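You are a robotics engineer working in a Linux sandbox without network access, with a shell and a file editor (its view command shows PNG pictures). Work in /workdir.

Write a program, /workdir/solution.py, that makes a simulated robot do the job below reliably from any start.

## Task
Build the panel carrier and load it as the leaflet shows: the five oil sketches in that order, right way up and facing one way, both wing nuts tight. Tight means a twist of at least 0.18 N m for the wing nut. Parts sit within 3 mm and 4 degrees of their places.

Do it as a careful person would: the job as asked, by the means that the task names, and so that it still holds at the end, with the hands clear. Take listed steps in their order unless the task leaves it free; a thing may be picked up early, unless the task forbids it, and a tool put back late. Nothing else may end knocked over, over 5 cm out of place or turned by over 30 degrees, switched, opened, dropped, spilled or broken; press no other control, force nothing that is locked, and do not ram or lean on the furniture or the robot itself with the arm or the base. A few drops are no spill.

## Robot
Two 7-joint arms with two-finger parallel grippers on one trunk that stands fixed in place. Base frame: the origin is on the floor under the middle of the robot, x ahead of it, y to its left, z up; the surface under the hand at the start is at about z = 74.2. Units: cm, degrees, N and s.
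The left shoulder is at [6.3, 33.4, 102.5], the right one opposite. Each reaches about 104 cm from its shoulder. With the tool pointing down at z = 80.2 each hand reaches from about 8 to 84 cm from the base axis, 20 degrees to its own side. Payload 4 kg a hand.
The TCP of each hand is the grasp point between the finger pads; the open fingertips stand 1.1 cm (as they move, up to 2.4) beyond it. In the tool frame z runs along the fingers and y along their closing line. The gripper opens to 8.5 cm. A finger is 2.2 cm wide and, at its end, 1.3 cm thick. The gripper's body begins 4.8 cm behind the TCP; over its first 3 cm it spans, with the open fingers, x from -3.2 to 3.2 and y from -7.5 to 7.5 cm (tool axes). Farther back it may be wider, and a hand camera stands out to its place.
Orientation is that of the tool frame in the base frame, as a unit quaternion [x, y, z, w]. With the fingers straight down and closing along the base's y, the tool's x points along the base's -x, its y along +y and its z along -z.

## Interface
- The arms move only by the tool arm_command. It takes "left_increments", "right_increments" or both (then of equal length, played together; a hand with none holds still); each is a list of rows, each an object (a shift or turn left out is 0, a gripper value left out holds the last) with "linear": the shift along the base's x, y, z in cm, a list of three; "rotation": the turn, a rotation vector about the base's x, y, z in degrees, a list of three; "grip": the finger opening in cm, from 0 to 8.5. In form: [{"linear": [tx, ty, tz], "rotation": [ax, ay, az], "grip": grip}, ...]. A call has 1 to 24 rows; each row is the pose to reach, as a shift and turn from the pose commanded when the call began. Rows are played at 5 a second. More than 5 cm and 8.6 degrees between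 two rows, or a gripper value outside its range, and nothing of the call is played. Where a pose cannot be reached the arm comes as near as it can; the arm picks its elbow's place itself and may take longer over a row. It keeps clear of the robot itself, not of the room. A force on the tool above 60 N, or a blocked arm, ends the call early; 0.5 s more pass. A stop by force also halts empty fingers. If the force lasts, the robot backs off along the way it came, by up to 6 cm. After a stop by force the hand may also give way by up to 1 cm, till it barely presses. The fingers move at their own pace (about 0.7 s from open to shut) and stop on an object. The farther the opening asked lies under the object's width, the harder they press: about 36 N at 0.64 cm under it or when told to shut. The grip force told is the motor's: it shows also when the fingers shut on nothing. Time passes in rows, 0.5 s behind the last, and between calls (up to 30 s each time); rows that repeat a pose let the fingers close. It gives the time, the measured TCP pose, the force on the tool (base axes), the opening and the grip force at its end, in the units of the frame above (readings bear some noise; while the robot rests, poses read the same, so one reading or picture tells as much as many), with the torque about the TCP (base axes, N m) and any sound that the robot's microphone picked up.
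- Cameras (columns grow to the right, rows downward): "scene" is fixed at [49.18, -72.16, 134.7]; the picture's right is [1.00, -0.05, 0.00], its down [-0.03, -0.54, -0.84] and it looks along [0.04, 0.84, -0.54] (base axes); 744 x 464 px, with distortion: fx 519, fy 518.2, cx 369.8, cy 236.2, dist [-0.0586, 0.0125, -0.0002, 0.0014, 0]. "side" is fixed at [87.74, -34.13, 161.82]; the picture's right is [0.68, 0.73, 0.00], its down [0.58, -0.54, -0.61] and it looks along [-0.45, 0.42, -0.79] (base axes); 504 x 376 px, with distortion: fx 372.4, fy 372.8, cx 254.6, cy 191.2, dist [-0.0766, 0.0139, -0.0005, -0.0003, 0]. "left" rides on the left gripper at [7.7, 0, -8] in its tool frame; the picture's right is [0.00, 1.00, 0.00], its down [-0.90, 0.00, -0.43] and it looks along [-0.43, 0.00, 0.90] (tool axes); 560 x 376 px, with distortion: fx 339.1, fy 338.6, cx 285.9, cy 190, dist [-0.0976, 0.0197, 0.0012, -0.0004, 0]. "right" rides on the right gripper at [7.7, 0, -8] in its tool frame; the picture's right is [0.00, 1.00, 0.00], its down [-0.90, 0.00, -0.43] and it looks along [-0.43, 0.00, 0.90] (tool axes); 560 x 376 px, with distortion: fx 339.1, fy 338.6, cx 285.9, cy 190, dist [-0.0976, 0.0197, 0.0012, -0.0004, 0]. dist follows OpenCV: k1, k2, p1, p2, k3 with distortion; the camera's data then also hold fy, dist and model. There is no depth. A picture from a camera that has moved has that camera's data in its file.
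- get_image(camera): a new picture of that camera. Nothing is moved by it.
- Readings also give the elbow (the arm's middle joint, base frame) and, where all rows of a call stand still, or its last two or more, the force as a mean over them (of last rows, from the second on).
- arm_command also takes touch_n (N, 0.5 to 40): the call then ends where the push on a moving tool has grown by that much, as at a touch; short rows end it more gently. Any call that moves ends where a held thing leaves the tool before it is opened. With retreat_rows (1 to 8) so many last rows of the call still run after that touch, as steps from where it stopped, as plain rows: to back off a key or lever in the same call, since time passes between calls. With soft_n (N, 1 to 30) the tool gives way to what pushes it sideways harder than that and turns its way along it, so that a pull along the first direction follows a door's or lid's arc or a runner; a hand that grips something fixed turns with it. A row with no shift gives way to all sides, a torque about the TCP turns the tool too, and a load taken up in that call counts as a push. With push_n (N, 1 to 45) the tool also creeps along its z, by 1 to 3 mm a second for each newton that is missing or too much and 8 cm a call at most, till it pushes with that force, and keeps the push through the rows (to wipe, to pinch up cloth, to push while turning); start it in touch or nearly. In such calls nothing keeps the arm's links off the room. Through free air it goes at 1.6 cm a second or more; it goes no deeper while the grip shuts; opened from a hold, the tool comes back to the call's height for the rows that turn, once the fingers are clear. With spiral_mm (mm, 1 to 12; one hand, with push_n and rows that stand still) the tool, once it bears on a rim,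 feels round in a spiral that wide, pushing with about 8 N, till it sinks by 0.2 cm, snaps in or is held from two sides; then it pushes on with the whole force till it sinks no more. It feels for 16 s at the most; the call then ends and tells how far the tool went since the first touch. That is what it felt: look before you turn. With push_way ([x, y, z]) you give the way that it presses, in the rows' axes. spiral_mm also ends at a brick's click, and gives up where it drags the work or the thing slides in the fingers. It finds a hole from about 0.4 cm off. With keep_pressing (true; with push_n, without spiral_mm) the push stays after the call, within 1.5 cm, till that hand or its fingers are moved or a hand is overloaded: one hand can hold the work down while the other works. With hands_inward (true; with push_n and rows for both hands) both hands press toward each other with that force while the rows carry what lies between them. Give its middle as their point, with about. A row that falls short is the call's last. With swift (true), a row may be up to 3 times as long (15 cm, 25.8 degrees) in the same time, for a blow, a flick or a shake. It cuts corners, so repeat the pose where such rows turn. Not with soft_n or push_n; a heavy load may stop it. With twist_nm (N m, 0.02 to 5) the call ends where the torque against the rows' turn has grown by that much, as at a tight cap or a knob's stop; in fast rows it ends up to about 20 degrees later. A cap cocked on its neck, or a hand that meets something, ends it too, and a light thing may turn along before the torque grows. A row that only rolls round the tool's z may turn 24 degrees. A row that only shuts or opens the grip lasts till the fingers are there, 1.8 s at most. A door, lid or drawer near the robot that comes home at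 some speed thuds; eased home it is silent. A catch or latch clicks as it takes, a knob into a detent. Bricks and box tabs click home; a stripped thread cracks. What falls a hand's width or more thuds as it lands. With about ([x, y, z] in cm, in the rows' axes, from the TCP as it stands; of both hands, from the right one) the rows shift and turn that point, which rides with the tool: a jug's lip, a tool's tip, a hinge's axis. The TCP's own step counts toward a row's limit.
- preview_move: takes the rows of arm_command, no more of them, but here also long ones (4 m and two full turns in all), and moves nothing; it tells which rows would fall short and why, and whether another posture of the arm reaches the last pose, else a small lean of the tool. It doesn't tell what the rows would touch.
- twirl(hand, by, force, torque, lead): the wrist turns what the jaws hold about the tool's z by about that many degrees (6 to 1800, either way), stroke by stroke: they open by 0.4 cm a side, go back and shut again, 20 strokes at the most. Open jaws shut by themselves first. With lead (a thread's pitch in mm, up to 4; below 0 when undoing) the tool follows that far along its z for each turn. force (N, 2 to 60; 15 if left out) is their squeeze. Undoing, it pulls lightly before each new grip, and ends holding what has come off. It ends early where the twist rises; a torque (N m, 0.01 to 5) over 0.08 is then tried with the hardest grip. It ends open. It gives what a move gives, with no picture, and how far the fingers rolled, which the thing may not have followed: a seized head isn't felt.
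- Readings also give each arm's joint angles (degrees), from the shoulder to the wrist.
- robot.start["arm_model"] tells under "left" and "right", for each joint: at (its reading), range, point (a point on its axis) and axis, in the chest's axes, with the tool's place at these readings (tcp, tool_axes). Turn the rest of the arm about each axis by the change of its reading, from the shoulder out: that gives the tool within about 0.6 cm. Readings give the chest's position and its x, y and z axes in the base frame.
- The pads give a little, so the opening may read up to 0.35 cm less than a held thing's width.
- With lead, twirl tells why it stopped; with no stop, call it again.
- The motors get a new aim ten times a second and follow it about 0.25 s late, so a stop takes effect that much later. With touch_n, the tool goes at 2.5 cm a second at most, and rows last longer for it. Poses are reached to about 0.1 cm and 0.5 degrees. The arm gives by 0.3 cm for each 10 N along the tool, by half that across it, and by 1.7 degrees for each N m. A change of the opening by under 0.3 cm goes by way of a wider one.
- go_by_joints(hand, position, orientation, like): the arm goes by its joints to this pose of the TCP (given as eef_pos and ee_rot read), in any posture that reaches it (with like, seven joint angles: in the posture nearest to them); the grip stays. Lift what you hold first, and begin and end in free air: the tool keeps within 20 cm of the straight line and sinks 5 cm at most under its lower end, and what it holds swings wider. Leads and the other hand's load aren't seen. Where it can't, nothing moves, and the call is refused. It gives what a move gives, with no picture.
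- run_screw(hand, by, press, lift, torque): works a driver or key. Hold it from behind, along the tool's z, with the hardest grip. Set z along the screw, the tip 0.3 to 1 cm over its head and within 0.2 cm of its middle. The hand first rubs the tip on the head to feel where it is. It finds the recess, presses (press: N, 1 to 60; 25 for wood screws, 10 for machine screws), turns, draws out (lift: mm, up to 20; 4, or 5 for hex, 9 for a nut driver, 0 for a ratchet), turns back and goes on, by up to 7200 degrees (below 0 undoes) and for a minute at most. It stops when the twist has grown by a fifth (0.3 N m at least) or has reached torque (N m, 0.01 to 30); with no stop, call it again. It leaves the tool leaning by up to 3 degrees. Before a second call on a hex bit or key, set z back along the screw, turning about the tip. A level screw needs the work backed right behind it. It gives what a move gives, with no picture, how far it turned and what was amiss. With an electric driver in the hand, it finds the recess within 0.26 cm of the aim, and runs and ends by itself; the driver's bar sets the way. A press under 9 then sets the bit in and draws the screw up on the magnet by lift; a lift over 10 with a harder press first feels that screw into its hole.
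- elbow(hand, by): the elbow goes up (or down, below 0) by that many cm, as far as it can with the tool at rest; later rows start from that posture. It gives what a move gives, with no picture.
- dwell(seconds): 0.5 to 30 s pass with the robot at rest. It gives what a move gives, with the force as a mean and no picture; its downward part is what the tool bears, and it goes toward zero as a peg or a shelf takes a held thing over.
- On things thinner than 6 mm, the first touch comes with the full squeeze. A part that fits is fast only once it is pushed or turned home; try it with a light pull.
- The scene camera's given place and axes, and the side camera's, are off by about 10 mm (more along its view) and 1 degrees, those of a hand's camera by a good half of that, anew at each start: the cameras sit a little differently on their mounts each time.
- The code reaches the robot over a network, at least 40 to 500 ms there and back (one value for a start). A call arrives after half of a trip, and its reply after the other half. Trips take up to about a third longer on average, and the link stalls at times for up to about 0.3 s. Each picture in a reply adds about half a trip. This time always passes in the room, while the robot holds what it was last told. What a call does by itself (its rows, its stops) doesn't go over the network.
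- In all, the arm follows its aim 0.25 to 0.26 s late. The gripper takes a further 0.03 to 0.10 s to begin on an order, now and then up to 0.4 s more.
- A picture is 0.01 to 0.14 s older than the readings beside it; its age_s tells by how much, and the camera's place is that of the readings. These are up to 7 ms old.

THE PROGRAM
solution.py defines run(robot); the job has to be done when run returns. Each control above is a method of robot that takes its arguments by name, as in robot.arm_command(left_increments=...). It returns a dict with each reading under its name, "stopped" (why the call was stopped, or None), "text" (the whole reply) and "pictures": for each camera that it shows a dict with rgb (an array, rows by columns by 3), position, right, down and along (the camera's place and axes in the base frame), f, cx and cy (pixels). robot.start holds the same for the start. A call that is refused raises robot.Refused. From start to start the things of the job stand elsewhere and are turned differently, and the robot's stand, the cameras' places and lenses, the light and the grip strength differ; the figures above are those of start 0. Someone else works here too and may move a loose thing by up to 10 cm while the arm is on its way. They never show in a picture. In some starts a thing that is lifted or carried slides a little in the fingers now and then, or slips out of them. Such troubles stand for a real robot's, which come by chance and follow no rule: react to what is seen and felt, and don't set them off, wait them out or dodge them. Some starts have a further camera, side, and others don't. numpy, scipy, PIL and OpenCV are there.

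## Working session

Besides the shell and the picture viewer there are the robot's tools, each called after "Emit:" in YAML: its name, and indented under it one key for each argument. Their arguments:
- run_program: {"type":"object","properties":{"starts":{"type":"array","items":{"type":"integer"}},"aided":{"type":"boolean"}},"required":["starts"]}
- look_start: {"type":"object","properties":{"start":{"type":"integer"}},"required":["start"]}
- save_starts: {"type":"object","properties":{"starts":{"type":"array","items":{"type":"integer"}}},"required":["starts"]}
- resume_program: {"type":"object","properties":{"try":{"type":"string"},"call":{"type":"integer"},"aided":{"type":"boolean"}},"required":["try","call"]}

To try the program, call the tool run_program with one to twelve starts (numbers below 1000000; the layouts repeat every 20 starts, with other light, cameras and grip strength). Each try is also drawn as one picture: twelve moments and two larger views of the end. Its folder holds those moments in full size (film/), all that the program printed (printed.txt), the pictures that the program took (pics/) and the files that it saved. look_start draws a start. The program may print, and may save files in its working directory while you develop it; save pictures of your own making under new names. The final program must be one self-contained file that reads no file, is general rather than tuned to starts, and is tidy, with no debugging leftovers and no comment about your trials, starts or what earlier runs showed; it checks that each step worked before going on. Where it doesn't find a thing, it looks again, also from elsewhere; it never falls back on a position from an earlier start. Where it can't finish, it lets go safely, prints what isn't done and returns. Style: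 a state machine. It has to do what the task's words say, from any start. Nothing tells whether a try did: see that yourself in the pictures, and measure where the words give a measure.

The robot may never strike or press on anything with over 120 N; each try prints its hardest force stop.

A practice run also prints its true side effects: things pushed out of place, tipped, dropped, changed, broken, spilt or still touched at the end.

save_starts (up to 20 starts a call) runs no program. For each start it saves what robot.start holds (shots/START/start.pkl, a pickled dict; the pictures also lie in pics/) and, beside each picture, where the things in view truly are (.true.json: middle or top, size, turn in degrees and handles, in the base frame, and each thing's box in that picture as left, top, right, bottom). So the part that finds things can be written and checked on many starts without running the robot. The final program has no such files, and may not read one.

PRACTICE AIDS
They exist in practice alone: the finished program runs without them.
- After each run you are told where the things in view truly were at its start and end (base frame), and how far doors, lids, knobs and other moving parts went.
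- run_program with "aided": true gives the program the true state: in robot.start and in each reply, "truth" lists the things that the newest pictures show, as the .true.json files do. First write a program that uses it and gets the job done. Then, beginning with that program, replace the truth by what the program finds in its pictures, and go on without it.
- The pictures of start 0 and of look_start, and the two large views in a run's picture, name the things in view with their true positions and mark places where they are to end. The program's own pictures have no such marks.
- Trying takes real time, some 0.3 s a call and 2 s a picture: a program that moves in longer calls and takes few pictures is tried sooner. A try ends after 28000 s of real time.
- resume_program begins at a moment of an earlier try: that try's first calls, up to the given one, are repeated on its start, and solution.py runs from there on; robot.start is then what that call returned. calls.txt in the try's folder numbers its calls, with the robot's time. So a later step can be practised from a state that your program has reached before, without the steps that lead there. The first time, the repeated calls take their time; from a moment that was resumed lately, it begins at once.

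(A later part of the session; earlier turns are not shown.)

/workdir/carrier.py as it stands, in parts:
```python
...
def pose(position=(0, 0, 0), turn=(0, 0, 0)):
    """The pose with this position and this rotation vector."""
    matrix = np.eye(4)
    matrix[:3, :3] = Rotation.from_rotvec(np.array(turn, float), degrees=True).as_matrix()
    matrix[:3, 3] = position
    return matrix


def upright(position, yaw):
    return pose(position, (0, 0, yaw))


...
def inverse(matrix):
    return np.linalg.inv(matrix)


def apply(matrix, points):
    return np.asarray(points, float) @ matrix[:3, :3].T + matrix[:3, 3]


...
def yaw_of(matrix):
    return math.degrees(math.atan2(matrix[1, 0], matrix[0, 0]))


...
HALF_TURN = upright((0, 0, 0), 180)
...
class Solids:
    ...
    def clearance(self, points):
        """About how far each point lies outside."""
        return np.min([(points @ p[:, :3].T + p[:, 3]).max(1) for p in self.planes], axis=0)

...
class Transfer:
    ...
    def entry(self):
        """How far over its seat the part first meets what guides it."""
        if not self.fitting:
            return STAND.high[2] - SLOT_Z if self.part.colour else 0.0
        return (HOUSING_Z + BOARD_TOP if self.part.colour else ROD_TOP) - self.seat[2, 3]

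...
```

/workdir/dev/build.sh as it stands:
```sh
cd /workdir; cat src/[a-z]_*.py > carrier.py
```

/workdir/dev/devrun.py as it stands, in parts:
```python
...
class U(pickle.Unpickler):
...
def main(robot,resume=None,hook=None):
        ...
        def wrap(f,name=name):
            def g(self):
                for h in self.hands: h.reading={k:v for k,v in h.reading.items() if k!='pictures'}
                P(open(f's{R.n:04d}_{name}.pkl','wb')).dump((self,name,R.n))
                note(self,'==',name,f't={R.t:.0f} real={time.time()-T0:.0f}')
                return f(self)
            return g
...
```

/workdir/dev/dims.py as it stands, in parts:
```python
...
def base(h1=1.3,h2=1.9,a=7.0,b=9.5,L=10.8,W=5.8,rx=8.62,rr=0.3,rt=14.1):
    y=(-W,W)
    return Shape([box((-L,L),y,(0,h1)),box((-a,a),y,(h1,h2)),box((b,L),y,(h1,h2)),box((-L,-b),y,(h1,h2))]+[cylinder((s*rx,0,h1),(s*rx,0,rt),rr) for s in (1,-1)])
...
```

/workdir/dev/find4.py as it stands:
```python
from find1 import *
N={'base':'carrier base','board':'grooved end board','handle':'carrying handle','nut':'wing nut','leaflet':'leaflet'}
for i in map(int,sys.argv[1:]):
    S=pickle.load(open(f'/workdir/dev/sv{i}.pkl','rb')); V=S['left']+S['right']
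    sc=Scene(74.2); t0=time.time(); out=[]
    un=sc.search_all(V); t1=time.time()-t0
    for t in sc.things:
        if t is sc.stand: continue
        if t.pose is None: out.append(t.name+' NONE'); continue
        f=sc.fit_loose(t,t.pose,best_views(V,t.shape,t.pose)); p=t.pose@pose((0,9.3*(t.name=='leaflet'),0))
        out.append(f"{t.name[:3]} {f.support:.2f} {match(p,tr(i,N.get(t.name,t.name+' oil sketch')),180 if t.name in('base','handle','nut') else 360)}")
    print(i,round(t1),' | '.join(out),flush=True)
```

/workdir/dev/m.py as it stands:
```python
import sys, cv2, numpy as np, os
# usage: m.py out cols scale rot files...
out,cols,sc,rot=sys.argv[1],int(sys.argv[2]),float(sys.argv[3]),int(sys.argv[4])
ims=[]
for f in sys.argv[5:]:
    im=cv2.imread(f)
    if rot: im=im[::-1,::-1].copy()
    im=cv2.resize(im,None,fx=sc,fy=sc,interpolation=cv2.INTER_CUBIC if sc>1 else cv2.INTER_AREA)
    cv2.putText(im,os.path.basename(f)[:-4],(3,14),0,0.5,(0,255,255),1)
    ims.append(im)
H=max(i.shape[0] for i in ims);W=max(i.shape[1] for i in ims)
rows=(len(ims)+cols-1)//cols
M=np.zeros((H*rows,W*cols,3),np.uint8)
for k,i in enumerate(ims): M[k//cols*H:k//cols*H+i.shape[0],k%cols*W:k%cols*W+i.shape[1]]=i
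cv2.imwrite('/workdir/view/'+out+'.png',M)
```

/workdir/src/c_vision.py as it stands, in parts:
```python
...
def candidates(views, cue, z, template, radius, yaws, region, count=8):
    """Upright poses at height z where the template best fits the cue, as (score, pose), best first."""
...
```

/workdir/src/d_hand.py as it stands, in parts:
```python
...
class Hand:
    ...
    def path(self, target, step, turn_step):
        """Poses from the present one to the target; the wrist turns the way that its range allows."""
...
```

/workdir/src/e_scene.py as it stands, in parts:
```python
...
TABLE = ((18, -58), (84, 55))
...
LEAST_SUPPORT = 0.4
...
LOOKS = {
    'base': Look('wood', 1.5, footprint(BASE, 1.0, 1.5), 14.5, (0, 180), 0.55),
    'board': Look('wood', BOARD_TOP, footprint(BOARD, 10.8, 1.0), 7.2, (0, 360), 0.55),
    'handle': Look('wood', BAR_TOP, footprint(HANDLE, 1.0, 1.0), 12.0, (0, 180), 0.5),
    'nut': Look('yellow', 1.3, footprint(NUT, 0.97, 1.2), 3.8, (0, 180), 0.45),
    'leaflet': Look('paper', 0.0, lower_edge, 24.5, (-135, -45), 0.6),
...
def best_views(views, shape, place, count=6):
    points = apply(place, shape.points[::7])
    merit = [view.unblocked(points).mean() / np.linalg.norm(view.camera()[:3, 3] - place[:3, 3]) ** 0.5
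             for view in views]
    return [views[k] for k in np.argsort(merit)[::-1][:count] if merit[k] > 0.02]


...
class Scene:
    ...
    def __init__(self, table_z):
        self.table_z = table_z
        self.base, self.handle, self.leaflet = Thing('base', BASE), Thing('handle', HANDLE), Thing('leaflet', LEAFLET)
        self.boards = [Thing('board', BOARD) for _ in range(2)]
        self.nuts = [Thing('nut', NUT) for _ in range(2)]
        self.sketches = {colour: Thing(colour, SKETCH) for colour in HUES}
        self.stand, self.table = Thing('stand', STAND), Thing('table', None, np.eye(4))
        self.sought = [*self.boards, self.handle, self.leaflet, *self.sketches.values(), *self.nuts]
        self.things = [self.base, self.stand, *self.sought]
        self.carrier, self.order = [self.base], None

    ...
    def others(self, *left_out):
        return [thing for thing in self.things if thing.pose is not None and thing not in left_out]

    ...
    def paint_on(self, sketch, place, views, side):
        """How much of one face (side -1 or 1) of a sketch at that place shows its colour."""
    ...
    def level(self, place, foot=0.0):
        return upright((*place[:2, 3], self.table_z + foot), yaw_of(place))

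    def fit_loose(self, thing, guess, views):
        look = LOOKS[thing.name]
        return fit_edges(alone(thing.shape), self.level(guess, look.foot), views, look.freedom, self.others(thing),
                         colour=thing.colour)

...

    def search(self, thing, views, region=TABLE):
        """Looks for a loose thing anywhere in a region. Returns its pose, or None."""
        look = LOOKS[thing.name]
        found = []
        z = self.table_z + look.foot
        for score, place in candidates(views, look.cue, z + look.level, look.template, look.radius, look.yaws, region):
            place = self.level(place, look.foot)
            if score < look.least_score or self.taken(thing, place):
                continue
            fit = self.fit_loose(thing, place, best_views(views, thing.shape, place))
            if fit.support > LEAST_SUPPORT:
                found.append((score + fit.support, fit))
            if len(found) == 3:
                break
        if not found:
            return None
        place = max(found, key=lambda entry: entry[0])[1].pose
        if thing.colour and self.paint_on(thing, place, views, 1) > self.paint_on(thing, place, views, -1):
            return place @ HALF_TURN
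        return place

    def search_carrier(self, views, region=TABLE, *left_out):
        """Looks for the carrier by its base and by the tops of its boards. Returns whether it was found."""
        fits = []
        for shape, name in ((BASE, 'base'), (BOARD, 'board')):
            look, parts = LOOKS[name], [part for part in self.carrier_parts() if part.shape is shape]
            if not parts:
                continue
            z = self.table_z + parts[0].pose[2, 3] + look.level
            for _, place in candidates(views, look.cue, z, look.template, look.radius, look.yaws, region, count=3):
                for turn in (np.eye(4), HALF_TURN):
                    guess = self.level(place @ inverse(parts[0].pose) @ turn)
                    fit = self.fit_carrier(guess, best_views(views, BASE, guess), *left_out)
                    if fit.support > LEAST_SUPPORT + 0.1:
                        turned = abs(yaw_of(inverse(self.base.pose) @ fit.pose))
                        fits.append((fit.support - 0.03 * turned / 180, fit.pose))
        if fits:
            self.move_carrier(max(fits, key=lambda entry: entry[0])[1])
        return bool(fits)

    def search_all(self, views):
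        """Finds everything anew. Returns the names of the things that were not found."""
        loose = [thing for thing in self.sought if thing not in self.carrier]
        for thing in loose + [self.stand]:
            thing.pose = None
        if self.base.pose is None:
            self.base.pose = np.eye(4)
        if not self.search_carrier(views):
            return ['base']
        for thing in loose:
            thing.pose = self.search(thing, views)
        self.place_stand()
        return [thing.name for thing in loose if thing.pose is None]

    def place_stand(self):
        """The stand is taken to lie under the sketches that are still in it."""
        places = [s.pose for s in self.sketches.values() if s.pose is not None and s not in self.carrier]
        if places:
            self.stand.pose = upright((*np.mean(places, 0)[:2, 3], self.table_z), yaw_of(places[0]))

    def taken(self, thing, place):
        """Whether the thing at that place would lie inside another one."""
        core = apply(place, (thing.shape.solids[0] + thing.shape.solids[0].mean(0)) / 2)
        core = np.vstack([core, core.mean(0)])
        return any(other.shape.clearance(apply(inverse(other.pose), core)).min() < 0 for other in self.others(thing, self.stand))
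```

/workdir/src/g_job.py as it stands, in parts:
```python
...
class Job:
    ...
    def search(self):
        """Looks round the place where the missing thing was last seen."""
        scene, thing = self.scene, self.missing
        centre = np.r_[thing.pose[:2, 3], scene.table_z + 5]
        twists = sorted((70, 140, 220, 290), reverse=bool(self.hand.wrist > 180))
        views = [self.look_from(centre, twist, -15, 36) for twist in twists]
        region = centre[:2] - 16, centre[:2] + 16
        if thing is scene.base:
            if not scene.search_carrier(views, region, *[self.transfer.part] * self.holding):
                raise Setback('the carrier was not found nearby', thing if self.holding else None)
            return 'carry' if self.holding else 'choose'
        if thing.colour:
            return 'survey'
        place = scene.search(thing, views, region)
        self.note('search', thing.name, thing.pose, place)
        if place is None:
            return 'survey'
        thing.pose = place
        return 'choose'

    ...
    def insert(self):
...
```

```bash
cd /workdir; python - <<'EOF'
p='/workdir/src/e_scene.py'; s=open(p).read()
a=s.index("    def search(self, thing, views, region=TABLE):"); b=s.index("    def search_carrier(")
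s=s[:a]+'''    def guesses(self, thing, views, region):
        """The likely places of a loose thing in a region, with their scores, best first."""
        look = LOOKS[thing.name]
        z = self.table_z + look.foot + look.level
        found = [(score, self.level(place, look.foot))
                 for score, place in candidates(views, look.cue, z, look.template, look.radius, look.yaws, region)]
        return [(score, place) for score, place in found if score > look.least_score and not self.taken(thing, place)]

    def search(self, thing, views, guesses):
        """The pose, near one of the guesses, that the views bear out best, or None."""
        if thing.colour and guesses:
            guesses = [(guesses[0][0], guesses[0][1] @ pose((along, 0, 0))) for along in (0, -1.3, 1.3)]
        found = []
        for score, place in guesses:
            fit = self.fit_loose(thing, place, best_views(views, thing.shape, place))
            if fit.support > LEAST_SUPPORT:
                found.append((score + fit.support, fit.pose))
            if len(found) == 3:
                break
        if not found:
            return None
        place = max(found, key=lambda entry: entry[0])[1]
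        if thing.colour and self.paint_on(thing, place, views, 1) > self.paint_on(thing, place, views, -1):
            return place @ HALF_TURN
        return place

'''+s[b:]
a=s.index("    def search_all(")
s=s[:a]+'''    def search_all(self, views):
        """Finds everything anew. Returns the names of the things that were not found."""
        loose = [thing for thing in self.sought if thing not in self.carrier]
        for thing in loose:
            thing.pose = None
        if self.base.pose is None:
            self.base.pose = np.eye(4)
        if not self.search_carrier(views):
            return ['base']
        # The sketches hide one another, so all are placed roughly before any is fitted.
        rough = {sketch: self.guesses(sketch, views, TABLE) for sketch in loose if sketch.colour}
        for sketch, guesses in rough.items():
            sketch.pose = guesses[0][1] if guesses else None
        self.place_stand()
        for thing in loose:
            thing.pose = self.search(thing, views, rough[thing] if thing.colour else self.guesses(thing, views, TABLE))
        self.place_stand()
        return [thing.name for thing in loose if thing.pose is None]

    def place_stand(self):
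        """The stand lies under its sketches: in their middle while it is full, and after that it moves with them."""
        inside = [sketch for sketch in self.sketches.values() if sketch.pose is not None and sketch not in self.carrier]
        if len(inside) == len(self.sketches):
            middle = np.median([sketch.pose[:2, 3] for sketch in inside], 0)
            self.stand.pose = upright((*middle, self.table_z), yaw_of(inside[0].pose))
            self.slots = {sketch: apply(inverse(self.stand.pose), sketch.pose[:3, 3]) for sketch in inside}
        elif inside and self.slots:
            yaw = yaw_of(self.stand.pose) + wrap(yaw_of(inside[0].pose) - yaw_of(self.stand.pose), 180)
            self.stand.pose = upright(inside[0].pose[:3, 3], yaw) @ pose(-self.slots[inside[0]])

    def taken(self, thing, place):
        """Whether the thing at that place would lie inside another one."""
        core = apply(place, (thing.shape.solids[0] + thing.shape.solids[0].mean(0)) / 2)
        core = np.vstack([core, core.mean(0)])
        return any(other.shape.clearance(apply(inverse(other.pose), core)).min() < 0
                   for other in self.others(thing, self.stand))
'''
s=s.replace("self.carrier, self.order = [self.base], None","self.carrier, self.order, self.slots = [self.base], None, {}")
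open(p,'w').write(s)
p='/workdir/src/g_job.py'; s=open(p).read()
s=s.replace("place = scene.search(thing, views, region)","place = scene.search(thing, views, scene.guesses(thing, views, region))")
open(p,'w').write(s)
EOF
sh dev/build.sh; cd dev; (timeout 550 python find4.py 0 1 2 3 4 6 8 10 > /tmp/a.txt 2>&1 &  timeout 550 python find4.py 11 12 14 15 16 17 19 > /tmp/b.txt 2>&1; wait); cat /tmp/a.txt /tmp/b.txt | sed 's/bas.*lea/lea/'
cat > /workdir/solution.py <<'EOF'
import sys
sys.path.insert(0,'/workdir/dev')
import devrun
def run(robot):
    devrun.main(robot)
EOF
```

```text
0 21 lea 0.95  | red 0.90 0.1,0.1,0 | yel 0.70 0.1,0.0,-0 | gre 0.70 0.0,-0.0,0 | blu 0.92 0.1,-0.0,0 | pur 0.72 0.1,0.0,0 | nut 0.84 -0.1,-0.1,0 | nut 0.55 0.1,-0.3,-1
1 23 lea 0.82 -0.4,-0.2,-0 | red 0.83 -0.0,0.0,-0 | yel 0.88 0.0,0.1,0 | gre 0.76 -0.1,-0.0,-0 | blu 0.87 -0.0,0.1,0 | pur 0.73 0.0,0.0,0 | nut 0.77 0.0,0.0,-0 | nut 0.69 0.0,-0.0,-0
2 24 lea 0.81 0.1,-0.0,-0 | red 0.67 -0.0,0.1,0 | yel 0.90 -0.0,-0.0,0 | gre 0.61 -0.0,0.0,0 | blu 0.85 -0.0,0.0,0 | pur 0.67 -0.1,0.1,1 | nut 0.81 -0.0,0.1,0 | nut 0.50 -0.3,0.0,-10
3 24 lea 0.86 0.7,0.0,0 | red 0.70 0.2,0.0,0 | yel 0.89 0.1,0.1,0 | gre 0.57 0.2,0.1,0 | blu 0.90 0.1,-0.0,0 | pur 0.67 0.1,0.0,0 | nut 0.81 -0.2,0.0,0 | nut 0.81 -0.1,0.1,0
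4 23 lea 0.85 -0.0,0.5,-0 | red 0.84 0.0,0.1,0 | yel 0.96 -0.0,0.1,0 | gre 0.77 -0.0,0.1,-0 | blu 0.93 0.0,0.1,0 | pur 0.76 0.0,0.1,0 | nut 0.78 0.1,0.0,0 | nut 0.75 0.0,0.1,-1
6 25 lea 0.82 -0.2,-0.1,-0 | red 0.59 -0.1,-0.0,-0 | yel 0.54 -0.2,0.0,-0 | gre 0.49 -0.1,-0.1,-0 | blu 0.71 -0.1,-0.1,-0 | pur 0.56 -0.0,-0.1,-0 | nut 0.75 0.1,0.1,1 | nut 0.72 -0.1,-0.1,1
8 20 lea 0.87  | red 0.77 0.1,0.1,0 | yel 0.77 0.0,0.1,0 | gre 0.69 0.1,0.0,0 | blu 0.87 0.1,0.2,0 | pur 0.67 0.1,0.1,0 | nut 0.71 -0.1,-0.0,-0 | nut 0.71 -0.0,0.1,0
10 20 lea 0.85 -0.5,-0.2,-0 | red 0.86 -0.1,-0.0,0 | yel 0.66 -1.5,-0.1,2 | gre 0.74 -0.2,-0.0,0 | blu 0.94 -0.2,-0.0,0 | pur 0.80 -0.2,0.0,1 | nut 0.79 0.2,-0.1,-1 | nut 0.55 -0.2,-0.1,1
11 20 lea 0.86  | red 0.89 -0.0,0.2,0 | yel 0.67 -0.0,0.1,0 | gre 0.74 0.1,0.2,0 | blu 0.94 0.0,0.2,0 | pur 0.74 0.0,0.2,1 | nut 0.75 0.1,0.1,-1 | nut 0.52 0.1,-0.1,1
12 21 lea 0.69 -0.3,0.0,0 | red 0.74 -0.0,-0.1,-0 | yel 0.89 -0.0,-0.1,-0 | gre 0.60 -0.0,-0.1,-0 | blu 0.88 -0.0,-0.1,-0 | pur 0.69 -0.0,-0.1,-0 | nut 0.85 0.0,0.1,1 | nut 0.76 0.0,0.1,0
14 20 lea 0.73 -0.2,-0.1,-0 | red 0.66 -0.0,-0.1,0 | yel 0.67 -0.1,-0.1,0 | gre 0.58 -0.1,-0.2,1 | blu 0.78 -0.1,-0.2,0 | pur 0.61 -0.1,-0.1,0 | nut 0.84 -0.1,-0.1,0 | nut 0.82 0.1,-0.1,-1
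15 23 lea 0.84  | red 0.91 -0.1,0.1,-0 | yel 0.80 -0.1,0.1,-1 | gre 0.82 -0.1,0.1,-0 | blu 0.92 -0.1,0.0,-0 | pur 0.83 -0.0,0.2,-0 | nut 0.82 -0.1,0.1,-0 | nut 0.79 -0.1,0.0,0
16 21 lea 0.72 -1.7,0.1,-0 | red 0.87 0.0,0.1,-0 | yel 0.76 0.0,0.1,-0 | gre 0.68 0.0,0.1,-0 | blu 0.89 0.1,0.2,0 | pur 0.72 0.1,0.2,0 | nut 0.72 0.2,-0.0,1 | nut 0.52 -0.1,-0.0,-16
17 21 lea 0.84  | red 0.86 0.0,0.1,0 | yel 0.87 0.0,-0.1,1 | gre 0.82 0.1,0.0,0 | blu 0.93 0.1,-0.0,0 | pur 0.79 0.1,-0.1,0 | nut 0.67 0.1,-0.0,-1 | nut 0.68 -0.1,-0.0,1
19 21 lea 0.80 -0.6,0.3,0 | red 0.60 -0.0,0.2,-0 | yel 0.72 -0.0,0.2,-1 | gre 0.62 0.0,0.2,-0 | blu 0.84 -0.0,0.2,-0 | pur 0.53 -0.1,0.1,-0 | nut 0.69 0.2,-0.1,-1 | nut 0.70 0.2,0.0,-0
```

Emit:
run_program:
  starts: [1,2]

```text
start 1: the program ran to its end; ended at 744 s after 401 calls; force stops 0; side effects: none; picture: runs/018_start1/film.png
truly, at the start (base frame, cm): carrier base middle [45.4, -1.4, 81.3], turned -64.0 degrees; grooved end board middle [36.0, 27.0, 79.6], turned 64.0 degrees; grooved end board middle [36.7, 36.2, 79.6], turned -109.0 degrees; purple oil sketch middle [44.6, -23.6, 79.8], turned -99.0 degrees; blue oil sketch middle [55.7, -25.4, 79.8], turned -99.0 degrees; green oil sketch middle [39.1, -22.8, 79.8], turned -99.0 degrees; yellow oil sketch middle [61.2, -26.2, 79.8], turned -99.0 degrees; red oil sketch middle [50.2, -24.5, 79.8], turned -99.0 degrees; carrying handle middle [52.5, 31.5, 76.7], turned -90.0 degrees; wing nut middle [62.2, 14.0, 75.3], turned -51.0 degrees; wing nut middle [61.5, -13.1, 75.3], turned -37.0 degrees; slotted drying stand middle [50.2, -24.5, 75.4], turned -99.0 degrees; leaflet middle [81.7, 0.9, 87.5], turned -79.0 degrees
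truly, at the end (base frame, cm): carrier base middle [45.6, -1.3, 81.3], turned -65.0 degrees; grooved end board middle [42.2, 6.1, 81.0], turned 115.0 degrees; grooved end board middle [48.9, -8.8, 81.0], turned -65.0 degrees; purple oil sketch middle [49.2, 0.4, 81.0], turned -66.0 degrees; blue oil sketch middle [47.4, -0.5, 81.0], turned -66.0 degrees; green oil sketch middle [45.5, -1.3, 81.0], turned -66.0 degrees; yellow oil sketch middle [43.7, -2.1, 81.0], turned -66.0 degrees; red oil sketch middle [48.9, -32.0, 79.7], turned -99.0 degrees; carrying handle middle [52.5, 31.5, 76.7], turned -90.0 degrees; wing nut middle [62.2, 14.0, 75.3], turned -51.0 degrees; wing nut middle [61.5, -13.1, 75.3], turned -37.0 degrees
insert: the green did not go home
insert: the red did not go home
insert: the red did not go home
insert: the red did not go home
insert: the red did not go home
insert: the red did not go home
insert: the red did not go home
insert: the red did not go home
insert: the red did not go home
insert: the red did not go home
Not done: handle not fitted, red not fitted, nut not fitted, nut not fitted

start 2: the program ran to its end; ended at 508 s after 283 calls; force stops 0; side effects: none; picture: runs/018_start2/film.png
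truly, at the start (base frame, cm): carrier base middle [39.4, -10.4, 81.3], turned -3.0 degrees; grooved end board middle [30.7, 4.6, 79.6], turned 117.0 degrees; grooved end board middle [31.0, 15.9, 79.6], turned -86.0 degrees; purple oil sketch middle [37.7, -32.6, 79.8], turned -74.0 degrees; blue oil sketch middle [48.5, -29.4, 79.8], turned -74.0 degrees; green oil sketch middle [32.4, -34.1, 79.8], turned -74.0 degrees; yellow oil sketch middle [53.9, -27.8, 79.8], turned -74.0 degrees; red oil sketch middle [43.1, -31.0, 79.8], turned -74.0 degrees; carrying handle middle [48.4, 27.2, 76.7], turned 52.0 degrees; wing nut middle [54.4, 12.1, 75.3], turned -4.0 degrees; wing nut middle [58.6, 2.1, 75.3], turned -65.0 degrees; slotted drying stand middle [43.1, -31.0, 75.4], turned -74.0 degrees; leaflet middle [73.6, 6.0, 87.5], turned -88.0 degrees
truly, at the end (base frame, cm): carrier base middle [40.1, -11.0, 81.3], turned -3.0 degrees; grooved end board middle [31.9, -10.5, 81.0], turned 177.0 degrees; grooved end board middle [30.7, 15.9, 79.6], turned -85.0 degrees; purple oil sketch middle [37.7, -32.6, 79.8], turned -74.0 degrees; blue oil sketch middle [48.5, -29.4, 79.8], turned -74.0 degrees; green oil sketch middle [32.4, -34.1, 79.8], turned -74.0 degrees; yellow oil sketch middle [53.9, -27.8, 79.8], turned -74.0 degrees; red oil sketch middle [43.1, -31.0, 79.8], turned -74.0 degrees; carrying handle middle [48.4, 27.2, 76.7], turned 52.0 degrees; wing nut middle [54.4, 12.1, 75.3], turned -4.0 degrees; wing nut middle [58.6, 2.1, 75.3], turned -65.0 degrees; slotted drying stand middle [43.1, -31.0, 75.4], turned -74.0 degrees
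insert: the board did not go home
insert: the board did not go home
insert: the board did not go home
insert: the board did not go home
insert: the board did not go home
insert: the board did not go home
insert: the board did not go home
carry: the carrier is not where it was
insert: the board did not go home
insert: the board did not go home
insert: the board did not go in
Not done: board not fitted, handle not fitted, red not fitted, yellow not fitted, green not fitted, blue not fitted, purple not fitted, nut not fitted, nut not fitted
```

```bash
cd /workdir; cut -c1-190 runs/018_start1/log.txt | grep -v align | head -150
```

```text
0 p0 == survey t=0 real=0
15 p7 calibration right (74.22 0.02)
30 p14 calibration left (74.23 0.02)
30 p14 found (base [45.48 -1.36 74.23 | -0.0 -0.1 -64.0]) (stand [50.20 -24.49 74.22 | -0.0 -0.0 -99.1]) (board [35.99 27.05 74.24 | -0.0 -0.0 153.9]) (board [36.71 36.22 74.22 | 0.0 -0.0 -1
30 p14 == choose t=62 real=105
30 p14 transfer board left [35.99 27.05 74.24 | -0.0 -0.0 153.9] [-8.22 0.00 1.20 | 0.0 0.0 -90.0] [-0.00 0.00 9.77 | 0.0 180.0 0.0] 1.00
30 p14 == pick t=62 real=107
32 p15 loose board [0.04 0.01 -0.02 | 0.0 -0.0 0.0] 0.81 338
34 p16 loose board [0.02 -0.03 0.00 | 0.0 0.0 -0.1] 0.88 290
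34 p16 loose board [-0.01 0.01 -0.00 | 0.0 -0.0 0.0] 0.84 629
37 p16 gripped 2.40 33.80 [0.04 -0.07 -0.04 | -0.3 -0.0 -0.1]
38 p16 == carry t=110 real=142
41 p17 held [-0.00 -0.03 0.01 | 0.3 0.1 0.1] 0.67 195
41 p17 carrier [-0.02 -0.15 0.00 | -0.0 0.0 0.7] 0.85 432
44 p18 held [0.02 0.02 0.02 | 0.1 -0.1 0.0] 0.88 195
44 p18 carrier [0.04 0.09 -0.00 | 0.0 0.0 -0.6] 0.85 951
44 p18 == insert t=119 real=154
49 p18 down None [0.00 -0.03 11.88 | 0.1 0.1 -0.0] 12.85 [ 0.3 -0.3 -1.3]
51 p18 home stopped in row 14 (left hand): the force on the tool changed by as much as was asked; the commanded pose now lies on the row's line, as far along as the tool got [0.05 -0.09 0.10
51 p18 == release t=134 real=166
53 p18 == check t=139 real=168
54 p19 carrier [-0.12 -0.02 0.03 | -0.0 -0.1 0.2] 0.79 619
54 p19 check board [-0.01 -0.07 0.05 | -0.2 -0.1 -0.2] 0.79 282
54 p19 == choose t=139 real=170
54 p19 transfer board left [36.71 36.22 74.22 | 0.0 -0.0 -19.0] [8.22 0.00 1.20 | 0.0 0.0 90.0] [0.00 -0.00 9.77 | -180.0 0.0 0.0] 1.67
54 p19 == pick t=139 real=170
57 p20 loose board [-0.06 -0.01 0.00 | -0.0 0.0 -0.1] 0.83 339
59 p21 loose board [-0.02 0.02 0.01 | 0.0 0.0 -0.0] 0.87 284
59 p21 loose board [0.01 -0.01 -0.00 | -0.0 0.0 0.0] 0.85 623
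62 p21 gripped 2.37 33.60 [0.07 0.05 0.03 | -0.0 -0.0 0.5]
63 p21 == carry t=156 real=181
66 p22 held [0.02 -0.04 0.01 | 0.1 -0.1 -0.4] 0.77 195
66 p22 carrier [-0.02 -0.01 -0.03 | 0.0 0.0 -0.4] 0.76 829
70 p23 held [0.01 0.02 0.01 | 0.1 -0.0 -0.2] 0.88 194
70 p23 carrier [-0.01 0.04 -0.01 | 0.0 -0.0 0.2] 0.79 1825
70 p23 == insert t=167 real=193
75 p23 down None [-0.07 0.05 11.87 | 0.3 0.2 0.2] 12.85 [ 0.3 -0.4 -2.2]
77 p23 home stopped in row 14 (left hand): the force on the tool changed by as much as was asked; the commanded pose now lies on the row's line, as far along as the tool got [-0.09 0.00 0.10
77 p23 == release t=183 real=207
79 p23 == check t=187 real=209
80 p24 carrier [0.03 -0.05 0.02 | -0.0 -0.0 -0.4] 0.77 1024
80 p24 check board [0.04 0.02 0.07 | 0.2 -0.1 0.7] 0.82 297
80 p24 == choose t=187 real=210
80 p24 transfer purple right [44.63 -23.59 74.83 | 0.2 -0.2 -98.9] [0.00 4.00 1.70 | 0.0 0.0 0.0] [-1.50 0.00 10.78 | 0.0 180.0 0.0] 0.18
80 p24 == pick t=187 real=212
85 p25 loose purple [0.04 0.00 -0.01 | -0.2 -0.0 -0.2] 0.93 218
87 p26 loose purple [0.01 0.02 0.01 | 0.1 -0.0 -0.0] 0.91 182
87 p26 loose purple [-0.00 -0.01 -0.01 | -0.0 -0.0 0.0] 0.91 400
90 p26 gripped 0.39 29.50 [0.03 -0.06 0.02 | -0.1 -0.1 -0.0]
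91 p26 == carry t=215 real=230
94 p27 held [0.00 -0.02 0.00 | 0.1 -0.1 -0.2] 0.91 130
94 p27 carrier [0.04 0.03 0.01 | -0.0 0.0 0.1] 0.88 1065
97 p28 held [0.00 -0.01 -0.00 | -0.1 -0.0 -0.0] 0.86 130
97 p28 carrier [-0.01 0.02 0.03 | 0.0 -0.0 -0.1] 0.89 1842
97 p28 == insert t=224 real=241
100 p28 down None [-0.09 -0.05 9.36 | -0.4 0.2 -0.0] 10.36 [-1.  -0.6 -0.6]
101 p28 home stopped in row 21 (right hand): the force on the tool changed by as much as was asked; the commanded pose now lies on the row's line, as far along as the tool got [-0.11 -0.05 0
101 p28 == release t=236 real=251
103 p28 == check t=239 real=253
104 p29 carrier [0.01 0.01 -0.05 | -0.0 0.0 0.1] 0.79 588
104 p29 check purple [-0.07 -0.04 -0.08 | 0.0 -0.1 -0.2] 0.98 106
104 p29 == choose t=239 real=255
104 p29 transfer blue right [55.75 -25.38 74.84 | 0.2 -0.2 -98.9] [0.00 2.00 1.70 | 0.0 0.0 0.0] [-1.50 0.00 10.78 | 0.0 180.0 0.0] 0.20
104 p29 == pick t=239 real=255
107 p30 loose blue [0.01 -0.08 -0.01 | -0.3 -0.0 -0.3] 0.97 265
109 p31 loose blue [0.01 0.03 0.00 | 0.1 0.0 0.0] 0.95 180
109 p31 loose blue [-0.00 -0.02 -0.00 | -0.1 -0.0 -0.1] 0.97 445
112 p31 gripped 0.40 29.30 [0.03 -0.00 -0.07 | -0.0 0.0 0.1]
113 p31 == carry t=256 real=268
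116 p32 held [-0.09 0.03 -0.01 | 0.1 0.2 -0.2] 0.90 130
116 p32 carrier [-0.02 -0.01 0.01 | -0.0 -0.0 -0.1] 0.87 1047
119 p33 held [0.04 -0.02 0.01 | -0.1 -0.2 0.0] 0.91 130
119 p33 carrier [0.01 0.02 -0.00 | 0.0 0.0 -0.0] 0.88 1828
119 p33 == insert t=265 real=278
121 p33 down None [0.09 -0.06 9.31 | -0.2 -0.2 0.0] 10.36 [-0.2  0.  -0.2]
122 p33 home stopped in row 21 (right hand): the force on the tool changed by as much as was asked; the commanded pose now lies on the row's line, as far along as the tool got [0.14 -0.07 0.
122 p33 == release t=276 real=287
124 p33 == check t=279 real=290
125 p34 carrier [0.02 -0.03 0.00 | -0.0 0.0 0.1] 0.78 488
125 p34 check blue [-0.00 -0.05 -0.07 | 0.0 -0.0 -0.1] 0.82 109
125 p34 == choose t=279 real=291
125 p34 transfer green right [39.06 -22.73 74.80 | 0.0 -0.0 -99.0] [0.00 0.00 1.70 | 0.0 0.0 0.0] [-1.50 0.00 10.78 | 0.0 180.0 0.0] 0.16
125 p34 == pick t=279 real=293
128 p35 loose green [0.01 0.06 0.02 | 0.1 0.0 -0.1] 0.87 218
130 p36 loose green [0.01 -0.04 -0.00 | -0.1 0.0 -0.1] 0.87 180
130 p36 loose green [-0.00 0.01 0.00 | 0.0 -0.0 0.0] 0.86 398
133 p36 gripped 0.42 30.20 [0.04 -0.02 -0.02 | -0.4 0.2 -0.1]
134 p36 == carry t=296 real=304
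137 p37 held [-0.01 0.05 0.00 | 0.3 -0.1 -0.1] 0.87 130
137 p37 carrier [-0.02 0.02 -0.00 | 0.0 -0.0 -0.1] 0.84 1027
140 p38 held [0.05 0.00 0.01 | 0.0 -0.3 -0.0] 0.79 130
140 p38 carrier [0.02 0.01 0.00 | 0.0 0.0 -0.0] 0.85 1678
140 p38 == insert t=306 real=315
144 p38 down stopped in row 4 (right hand): the force on the tool changed by as much as was asked; the commanded pose now lies on the row's line, as far along as the tool got [-0.02 0.02 10.
145 p38 spiral [-0.21 0.20 9.69 | -0.8 2.5 1.1] [ 0.38 -1.82  5.17] stopped in row 4 (right hand): it sank and bears again, or is held from two sides; the commanded pose is now the measured 
146 p38 home stopped in row 3 (right hand): the force on the tool changed by as much as was asked; the commanded pose now lies on the row's line, as far along as the tool got [0.00 0.15 9.61
148 p38 home stopped in row 3 (right hand): the force on the tool changed by as much as was asked; the commanded pose now lies on the row's line, as far along as the tool got [0.00 0.27 9.55
150 p38 home stopped in row 3 (right hand): the force on the tool changed by as much as was asked; the commanded pose now lies on the row's line, as far along as the tool got [0.05 0.19 9.51
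152 p38 home stopped in row 3 (right hand): the force on the tool changed by as much as was asked; the commanded pose now lies on the row's line, as far along as the tool got [-0.02 0.22 9.5
154 p38 home stopped in row 3 (right hand): the force on the tool changed by as much as was asked; the commanded pose now lies on the row's line, as far along as the tool got [-0.01 0.12 9.5
154 p38 SETBACK insert the green did not go home
154 p38 == recover t=333 real=344
155 p38 == carry t=335 real=345
157 p39 held [-0.84 0.02 -0.10 | 0.1 5.7 0.0] 0.87 128
157 p39 carrier [-0.01 0.00 0.00 | -0.0 -0.0 0.3] 0.86 1054
161 p40 held [-0.02 -0.04 -0.02 | -0.2 0.5 -0.1] 0.80 128
161 p40 carrier [-0.00 0.01 0.02 | 0.0 0.0 -0.0] 0.87 1761
161 p40 == insert t=342 real=355
166 p40 down None [0.01 -0.13 9.44 | -0.0 0.1 -0.2] 10.36 [ 0.9  0.  -0.5]
168 p40 home stopped in row 12 (right hand): the force on the tool changed by as much as was asked; the commanded pose now lies on the row's line, as far along as the tool got [-0.06 -0.11 -
168 p40 == release t=358 real=369
170 p40 == check t=361 real=372
171 p41 carrier [0.02 0.08 0.00 | -0.1 0.0 -0.4] 0.74 466
171 p41 check green [0.01 -0.06 -0.26 | -0.3 -0.0 -0.1] 0.97 147
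171 p41 == choose t=361 real=373
171 p41 transfer yellow right [61.24 -26.24 74.84 | -0.1 0.1 -99.0] [0.00 -2.00 1.70 | 0.0 0.0 0.0] [-1.50 0.00 10.78 | 0.0 180.0 0.0] 0.20
171 p41 == pick t=361 real=374
174 p42 loose yellow [0.00 -0.02 -0.02 | -0.1 -0.0 -0.2] 0.91 250
176 p43 loose yellow [0.06 0.04 0.01 | 0.4 0.0 0.1] 0.88 208
176 p43 loose yellow [-0.01 -0.01 -0.00 | -0.2 -0.0 -0.0] 0.81 483
179 p43 gripped 0.43 30.10 [0.04 0.00 0.14 | -0.0 0.0 -0.2]
180 p43 == carry t=378 real=386
183 p44 held [-0.00 0.03 0.01 | -0.0 -0.1 0.0] 0.79 130
183 p44 carrier [-0.01 -0.02 -0.02 | 0.0 -0.0 0.1] 0.83 1060
186 p45 held [0.10 -0.05 0.02 | -0.2 -0.5 -0.1] 0.87 130
186 p45 carrier [0.01 0.01 0.01 | -0.0 0.0 -0.0] 0.82 1756
186 p45 == insert t=388 real=396
191 p45 down None [0.02 -0.03 9.38 | 0.1 -0.2 -0.1] 10.36 [-0.5  0.9 -1. ]
192 p45 home stopped in row 21 (right hand): the force on the tool changed by as much as was asked; the commanded pose now lies on the row's line, as far along as the tool got [-0.01 0.06 0.
192 p45 == release t=402 real=407
194 p45 == check t=406 real=410
195 p46 carrier [-0.01 0.05 0.02 | -0.0 0.0 0.1] 0.71 562
195 p46 check yellow [-0.04 0.01 0.01 | 0.0 0.0 0.1] 0.96 106
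195 p46 == choose t=406 real=412
195 p46 transfer red right [50.20 -24.49 74.84 | 0.0 -0.1 -99.1] [0.00 -4.00 1.70 | 0.0 0.0 0.0] [-1.50 0.00 10.78 | 0.0 180.0 0.0] 0.18
195 p46 == pick t=406 real=412
198 p47 loose red [0.02 -0.04 -0.02 | -0.2 -0.0 -0.1] 0.94 264
200 p48 loose red [0.01 0.01 0.00 | 0.2 0.0 0.1] 0.92 178
200 p48 loose red [-0.00 -0.00 -0.01 | -0.1 -0.0 0.0] 0.89 442
203 p48 gripped 0.39 29.80 [0.10 -0.01 -0.04 | 0.2 0.1 0.2]
204 p48 == carry t=423 real=424
207 p49 held [-0.04 -0.02 -0.00 | -0.1 0.0 -0.3] 0.91 130
207 p49 carrier [-0.01 -0.00 -0.03 | 0.0 -0.0 0.0] 0.79 1078
210 p50 held [0.01 -0.03 -0.00 | -0.2 -0.1 -0.0] 0.92 130
210 p50 carrier [0.03 0.00 0.02 | -0.0 0.0 -0.1] 0.78 1883
210 p50 == insert t=432 real=434
215 p50 down stopped in row 4 (right hand): the force on the tool changed by as much as was asked; the commanded pose now lies on the row's line, as far along as the tool got [0.15 0.05 10.4
216 p50 spiral [0.48 -0.04 8.24 | -0.5 -7.4 0.4] [-0.75  1.63  4.02] stopped in row 4 (right hand): it sank and bears again, or is held from two sides; the commanded pose is now the measured
217 p50 home stopped in row 4 (right hand): the force on the tool changed by as much as was asked; the commanded pose now lies on the row's line, as far along as the tool got [0.41 -0.02 7.7
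219 p50 home stopped in row 5 (right hand): the force on the tool changed by as much as was asked; the commanded pose now lies on the row's line, as far along as the tool got [0.43 -0.11 6.7
```

```bash
cd /workdir; cut -c1-190 runs/018_start2/log.txt | grep -v align | head -80
```

```text
0 p0 == survey t=0 real=0
15 p7 calibration right (74.16 0.02)
30 p14 calibration left (74.18 0.01)
30 p14 found (base [39.37 -10.31 74.22 | 0.0 0.0 -2.7]) (stand [43.12 -30.94 74.17 | 0.0 0.0 -73.6]) (board [30.93 15.95 74.20 | -0.0 0.0 4.0]) (board [30.68 4.66 74.20 | 0.0 0.0 -152.9]) (h
30 p14 == choose t=56 real=100
30 p14 transfer board right [30.68 4.66 74.20 | 0.0 0.0 -152.9] [-8.22 0.00 1.20 | 0.0 0.0 -90.0] [-0.00 0.00 9.77 | 0.0 180.0 0.0] 0.02
30 p14 == pick t=56 real=105
33 p15 loose board [0.00 0.06 -0.03 | 0.0 -0.0 0.0] 0.96 338
35 p16 loose board [0.00 0.02 0.00 | -0.0 -0.0 -0.0] 0.96 306
35 p16 loose board [0.00 -0.01 -0.00 | -0.0 -0.0 -0.0] 0.96 644
38 p16 gripped 2.40 23.90 [-0.04 0.18 -0.00 | 0.1 -0.2 -0.0]
39 p16 == carry t=105 real=144
42 p17 held [-0.00 0.11 -0.01 | -0.7 0.0 -0.1] 0.81 193
42 p17 carrier [-0.01 -0.02 -0.06 | -0.0 -0.0 0.0] 0.78 489
45 p18 held [-0.00 -0.00 -0.00 | -0.0 0.0 -0.0] 0.68 193
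45 p18 carrier [0.00 -0.03 -0.01 | 0.0 0.0 0.1] 0.80 839
45 p18 == insert t=112 real=156
50 p18 down None [-0.06 0.02 11.97 | 0.1 0.1 0.1] 12.85 [ 0.4 -0.4 -2.7]
52 p18 home stopped in row 13 (right hand): the force on the tool changed by as much as was asked; the commanded pose now lies on the row's line, as far along as the tool got [-0.18 -0.00 0.
54 p18 home stopped in row 2 (right hand): the force on the tool changed by as much as was asked; the commanded pose now lies on the row's line, as far along as the tool got [-0.23 -0.01 0.5
56 p18 home stopped in row 3 (right hand): the force on the tool changed by as much as was asked; the commanded pose now lies on the row's line, as far along as the tool got [-0.20 -0.02 0.6
58 p18 home stopped in row 2 (right hand): the force on the tool changed by as much as was asked; the commanded pose now lies on the row's line, as far along as the tool got [-0.04 -0.09 0.6
60 p18 home stopped in row 3 (right hand): the force on the tool changed by as much as was asked; the commanded pose now lies on the row's line, as far along as the tool got [-0.16 -0.11 0.6
60 p18 SETBACK insert the board did not go home
60 p18 == recover t=134 real=176
61 p18 == carry t=136 real=177
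63 p19 held [-0.15 0.05 -0.08 | 0.1 0.2 0.5] 0.63 210
63 p19 carrier [-0.14 0.01 0.01 | 0.0 -0.0 -0.7] 0.78 474
66 p20 held [0.04 -0.01 -0.10 | -0.1 -0.1 0.1] 0.54 211
66 p20 carrier [-0.01 -0.03 -0.00 | -0.0 -0.0 0.1] 0.81 827
66 p20 == insert t=141 real=185
68 p20 down None [-0.02 0.02 11.79 | -0.3 0.0 -0.1] 12.85 [ 0.6  0.7 -1.9]
70 p20 home stopped in row 13 (right hand): the force on the tool changed by as much as was asked; the commanded pose now lies on the row's line, as far along as the tool got [0.01 0.05 0.41
72 p20 home stopped in row 2 (right hand): the force on the tool changed by as much as was asked; the commanded pose now lies on the row's line, as far along as the tool got [-0.02 0.05 0.41
74 p20 home stopped in row 2 (right hand): the force on the tool changed by as much as was asked; the commanded pose now lies on the row's line, as far along as the tool got [-0.09 0.03 0.40
76 p20 home stopped in row 3 (right hand): the force on the tool changed by as much as was asked; the commanded pose now lies on the row's line, as far along as the tool got [-0.09 -0.05 0.4
78 p20 home stopped in row 2 (right hand): the force on the tool changed by as much as was asked; the commanded pose now lies on the row's line, as far along as the tool got [-0.14 -0.04 0.4
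78 p20 SETBACK insert the board did not go home
78 p20 == recover t=160 real=202
79 p20 == carry t=162 real=204
81 p21 held [0.11 0.02 -0.21 | 0.2 -0.1 -0.0] 0.75 204
81 p21 carrier [-0.15 -0.17 -0.00 | 0.0 0.0 -0.9] 0.80 476
85 p22 held [0.04 -0.01 -0.08 | 0.0 -0.0 -0.2] 0.73 205
85 p22 carrier [-0.00 -0.01 -0.01 | -0.0 -0.0 0.1] 0.82 830
85 p22 == insert t=167 real=211
90 p22 down None [-0.09 0.12 11.92 | 0.2 0.3 0.8] 12.85 [-0.5 -0.5 -2.6]
92 p22 home stopped in row 13 (right hand): the force on the tool changed by as much as was asked; the commanded pose now lies on the row's line, as far along as the tool got [-0.23 0.10 0.4
94 p22 home stopped in row 2 (right hand): the force on the tool changed by as much as was asked; the commanded pose now lies on the row's line, as far along as the tool got [-0.13 0.15 0.51
96 p22 home stopped in row 3 (right hand): the force on the tool changed by as much as was asked; the commanded pose now lies on the row's line, as far along as the tool got [-0.08 0.11 0.13
96 p22 == release t=186 real=228
98 p22 == check t=189 real=230
99 p23 carrier [0.06 -0.00 0.00 | 0.0 0.1 -0.3] 0.81 617
99 p23 check board [-0.33 0.01 0.27 | -0.0 1.2 -0.3] 0.87 318
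99 p23 == choose t=189 real=232
99 p23 transfer board right [30.93 15.95 74.20 | -0.0 0.0 4.0] [8.22 0.00 1.20 | 0.0 0.0 90.0] [0.00 -0.00 9.77 | -180.0 0.0 0.0] 0.08
99 p23 == pick t=189 real=233
101 p24 loose board [0.01 -0.02 -0.03 | 0.0 0.0 0.1] 0.94 337
103 p25 loose board [-0.00 -0.03 0.01 | 0.0 0.0 -0.0] 0.93 303
103 p25 loose board [-0.00 0.01 -0.00 | 0.0 0.0 -0.0] 0.93 640
106 p25 gripped 2.41 23.60 [-0.07 -0.06 -0.00 | 0.5 -0.2 0.2]
107 p25 == carry t=205 real=245
110 p26 held [-0.03 -0.53 0.06 | -3.0 0.1 -0.2] 0.63 193
110 p26 carrier [-0.07 0.02 0.01 | -0.0 -0.1 -0.1] 0.89 829
113 p27 held [0.03 0.01 0.03 | 0.1 -0.1 0.1] 0.69 193
113 p27 carrier [-0.02 -0.00 0.02 | 0.0 0.0 0.0] 0.89 1844
113 p27 == insert t=213 real=254
118 p27 down stopped in row 3 (right hand): the force on the tool changed by as much as was asked; the commanded pose now lies on the row's line, as far along as the tool got [-0.01 -0.02 12
119 p27 FELL SHORT [47.16 -11.24 98.01 | -130.6 -120.3 3.8] [47.38 -11.46 91.53 | -131.8 -121.3 2.3] 55.42 237.24 [-2.3, 38.8, -49.0, 91.0, 30.3, 66.1, 31.8] 1, -34.93, 135.49]
right joints allow a turn about the tool's z of: [290.0, -170.0]
the right tool went since the first touch: [0.24, -0.25, -6.49]
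chest position: [-0.01, -0.01, 102.48]
chest axes: [[1.0, 0.0, 0.0], [0.0, 1.0, 0.0], [0.0, 0.0, 1.0]]
119 p27 spiral [-0.25 -0.56 6.45 | -1.7 0.3 -0.2] [-0.39  0.04  1.25] None
120 p27 home stopped in row 15 (right hand): the force on the tool changed by as much as was asked; the commanded pose now lies on the row's line, as far along as the tool got [-0.18 -0.54 0
122 p27 home stopped in row 3 (right hand): the force on the tool changed by as much as was asked; the commanded pose now lies on the row's line, as far along as the tool got [-0.11 -0.67 0.
124 p27 home stopped in row 2 (right hand): the force on the tool changed by as much as was asked; the commanded pose now lies on the row's line, as far along as the tool got [-0.20 -0.64 0.
126 p27 home stopped in row 3 (right hand): the force on the tool changed by as much as was asked; the commanded pose now lies on the row's line, as far along as the tool got [-0.21 -0.67 0.
128 p27 home stopped in row 3 (right hand): the force on the tool changed by as much as was asked; the commanded pose now lies on the row's line, as far along as the tool got [-0.19 -0.70 0.
128 p27 SETBACK insert the board did not go home
128 p27 == recover t=245 real=289
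```

```bash
cd /workdir; cat > dev/log.sh <<'EOF'
# usage: log.sh rundir-glob [width]
cat /workdir/runs/$1/log.txt | sed -E 's/stopped in row ([0-9]+) \((left|right) hand\): the force on the tool changed[^[]*/T\1 /; s/stopped in row ([0-9]+) \((left|right) hand\): ([^;]*);[^[]*/S\1(\3) /; s/-0\.0+([ ]|\])/0\1/g; s/ 0\.0+([ ]|\])/ 0\1/g' | cut -c1-${2:-200}
EOF
sh dev/log.sh 018_start2 | sed -n '14,42p'; ls runs/018_start2/pics | sed -n '15,32p' | tr '\n' ' '; python - <<'EOF'
import sys; sys.path.insert(0,'/workdir/dev')
import glob,subprocess
P=sorted(glob.glob('/workdir/runs/018_start2/pics/*.png'),key=lambda f:int(f.split('/')[-1].split('_')[0]))
subprocess.run(['python','/workdir/dev/m.py','a','3','1','0']+[P[k] for k in (16,17,18,22,25,26)])
EOF
```

```text
42 p17 carrier [-0.01 -0.02 -0.06 | 0 0 0] 0.78 489
45 p18 held [0 0 0 | 0 0 0] 0.68 193
45 p18 carrier [0.00 -0.03 -0.01 | 0 0.0 0.1] 0.80 839
45 p18 == insert t=112 real=156
46 p18 align [0.03 -0.04 0.02 | 0.1 0.1 0.1]
47 p18 align [0.02 -0.01 -0.04 | -0.3 -0.2 -0.5]
48 p18 align [-0.01 0.07 -0.02 | 0.2 0.1 0.1]
49 p18 align [0.02 0.06 -0.03 | 0.1 0.1 0.1]
50 p18 down None [-0.06 0.02 11.97 | 0.1 0.1 0.1] 12.85 [ 0.4 -0.4 -2.7]
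52 p18 home T13 [-0.18 0 0.43 | -0.3 0.3 0] [ 0.1  0.4 -1.1]
54 p18 home T2 [-0.23 -0.01 0.53 | -0.2 0.4 1.1] [ 0.1 -0.4 -1.3]
56 p18 home T3 [-0.20 -0.02 0.64 | -0.2 0.4 -0.9] [ 0.1  0.1 -0.8]
58 p18 home T2 [-0.04 -0.09 0.67 | -0.2 0 2.0] [ 0.  -0.8 -1.9]
60 p18 home T3 [-0.16 -0.11 0.64 | -0.3 0.3 -1.9] [ 0.6 -0.5 -0.4]
60 p18 SETBACK insert the board did not go home
60 p18 == recover t=134 real=176
61 p18 == carry t=136 real=177
63 p19 held [-0.15 0.05 -0.08 | 0.1 0.2 0.5] 0.63 210
63 p19 carrier [-0.14 0.01 0.01 | 0 0 -0.7] 0.78 474
66 p20 held [0.04 -0.01 -0.10 | -0.1 -0.1 0.1] 0.54 211
66 p20 carrier [-0.01 -0.03 0 | 0 0 0.1] 0.81 827
66 p20 == insert t=141 real=185
67 p20 align [-0.02 -0.01 0 | -0.3 0 -0.1]
68 p20 down None [-0.02 0.02 11.79 | -0.3 0 -0.1] 12.85 [ 0.6  0.7 -1.9]
70 p20 home T13 [0.01 0.05 0.41 | -0.2 -0.1 0] [-0.6  0.2 -1.7]
72 p20 home T2 [-0.02 0.05 0.41 | -0.2 -0.2 0.9] [-1.   0.8 -1.5]
74 p20 home T2 [-0.09 0.03 0.40 | -0.2 0 -0.7] [-0.2  0.1  0.2]
76 p20 home T3 [-0.09 -0.05 0.40 | -0.2 0.2 2.2] [-0.2 -0.1 -0.7]
78 p20 home T2 [-0.14 -0.04 0.41 | -0.2 0.3 -1.6] [-0.7  0.3 -0.3]
011_right.json 011_right.png 014_right.json 014_right.png 016_right.json 016_right.png 019_right.json 019_right.png 023_left.json 023_left.png 026_left.json 026_left.png 028_left.json 028_left.png 031_left.json 031_left.png 033_left.json 033_left.png 
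```

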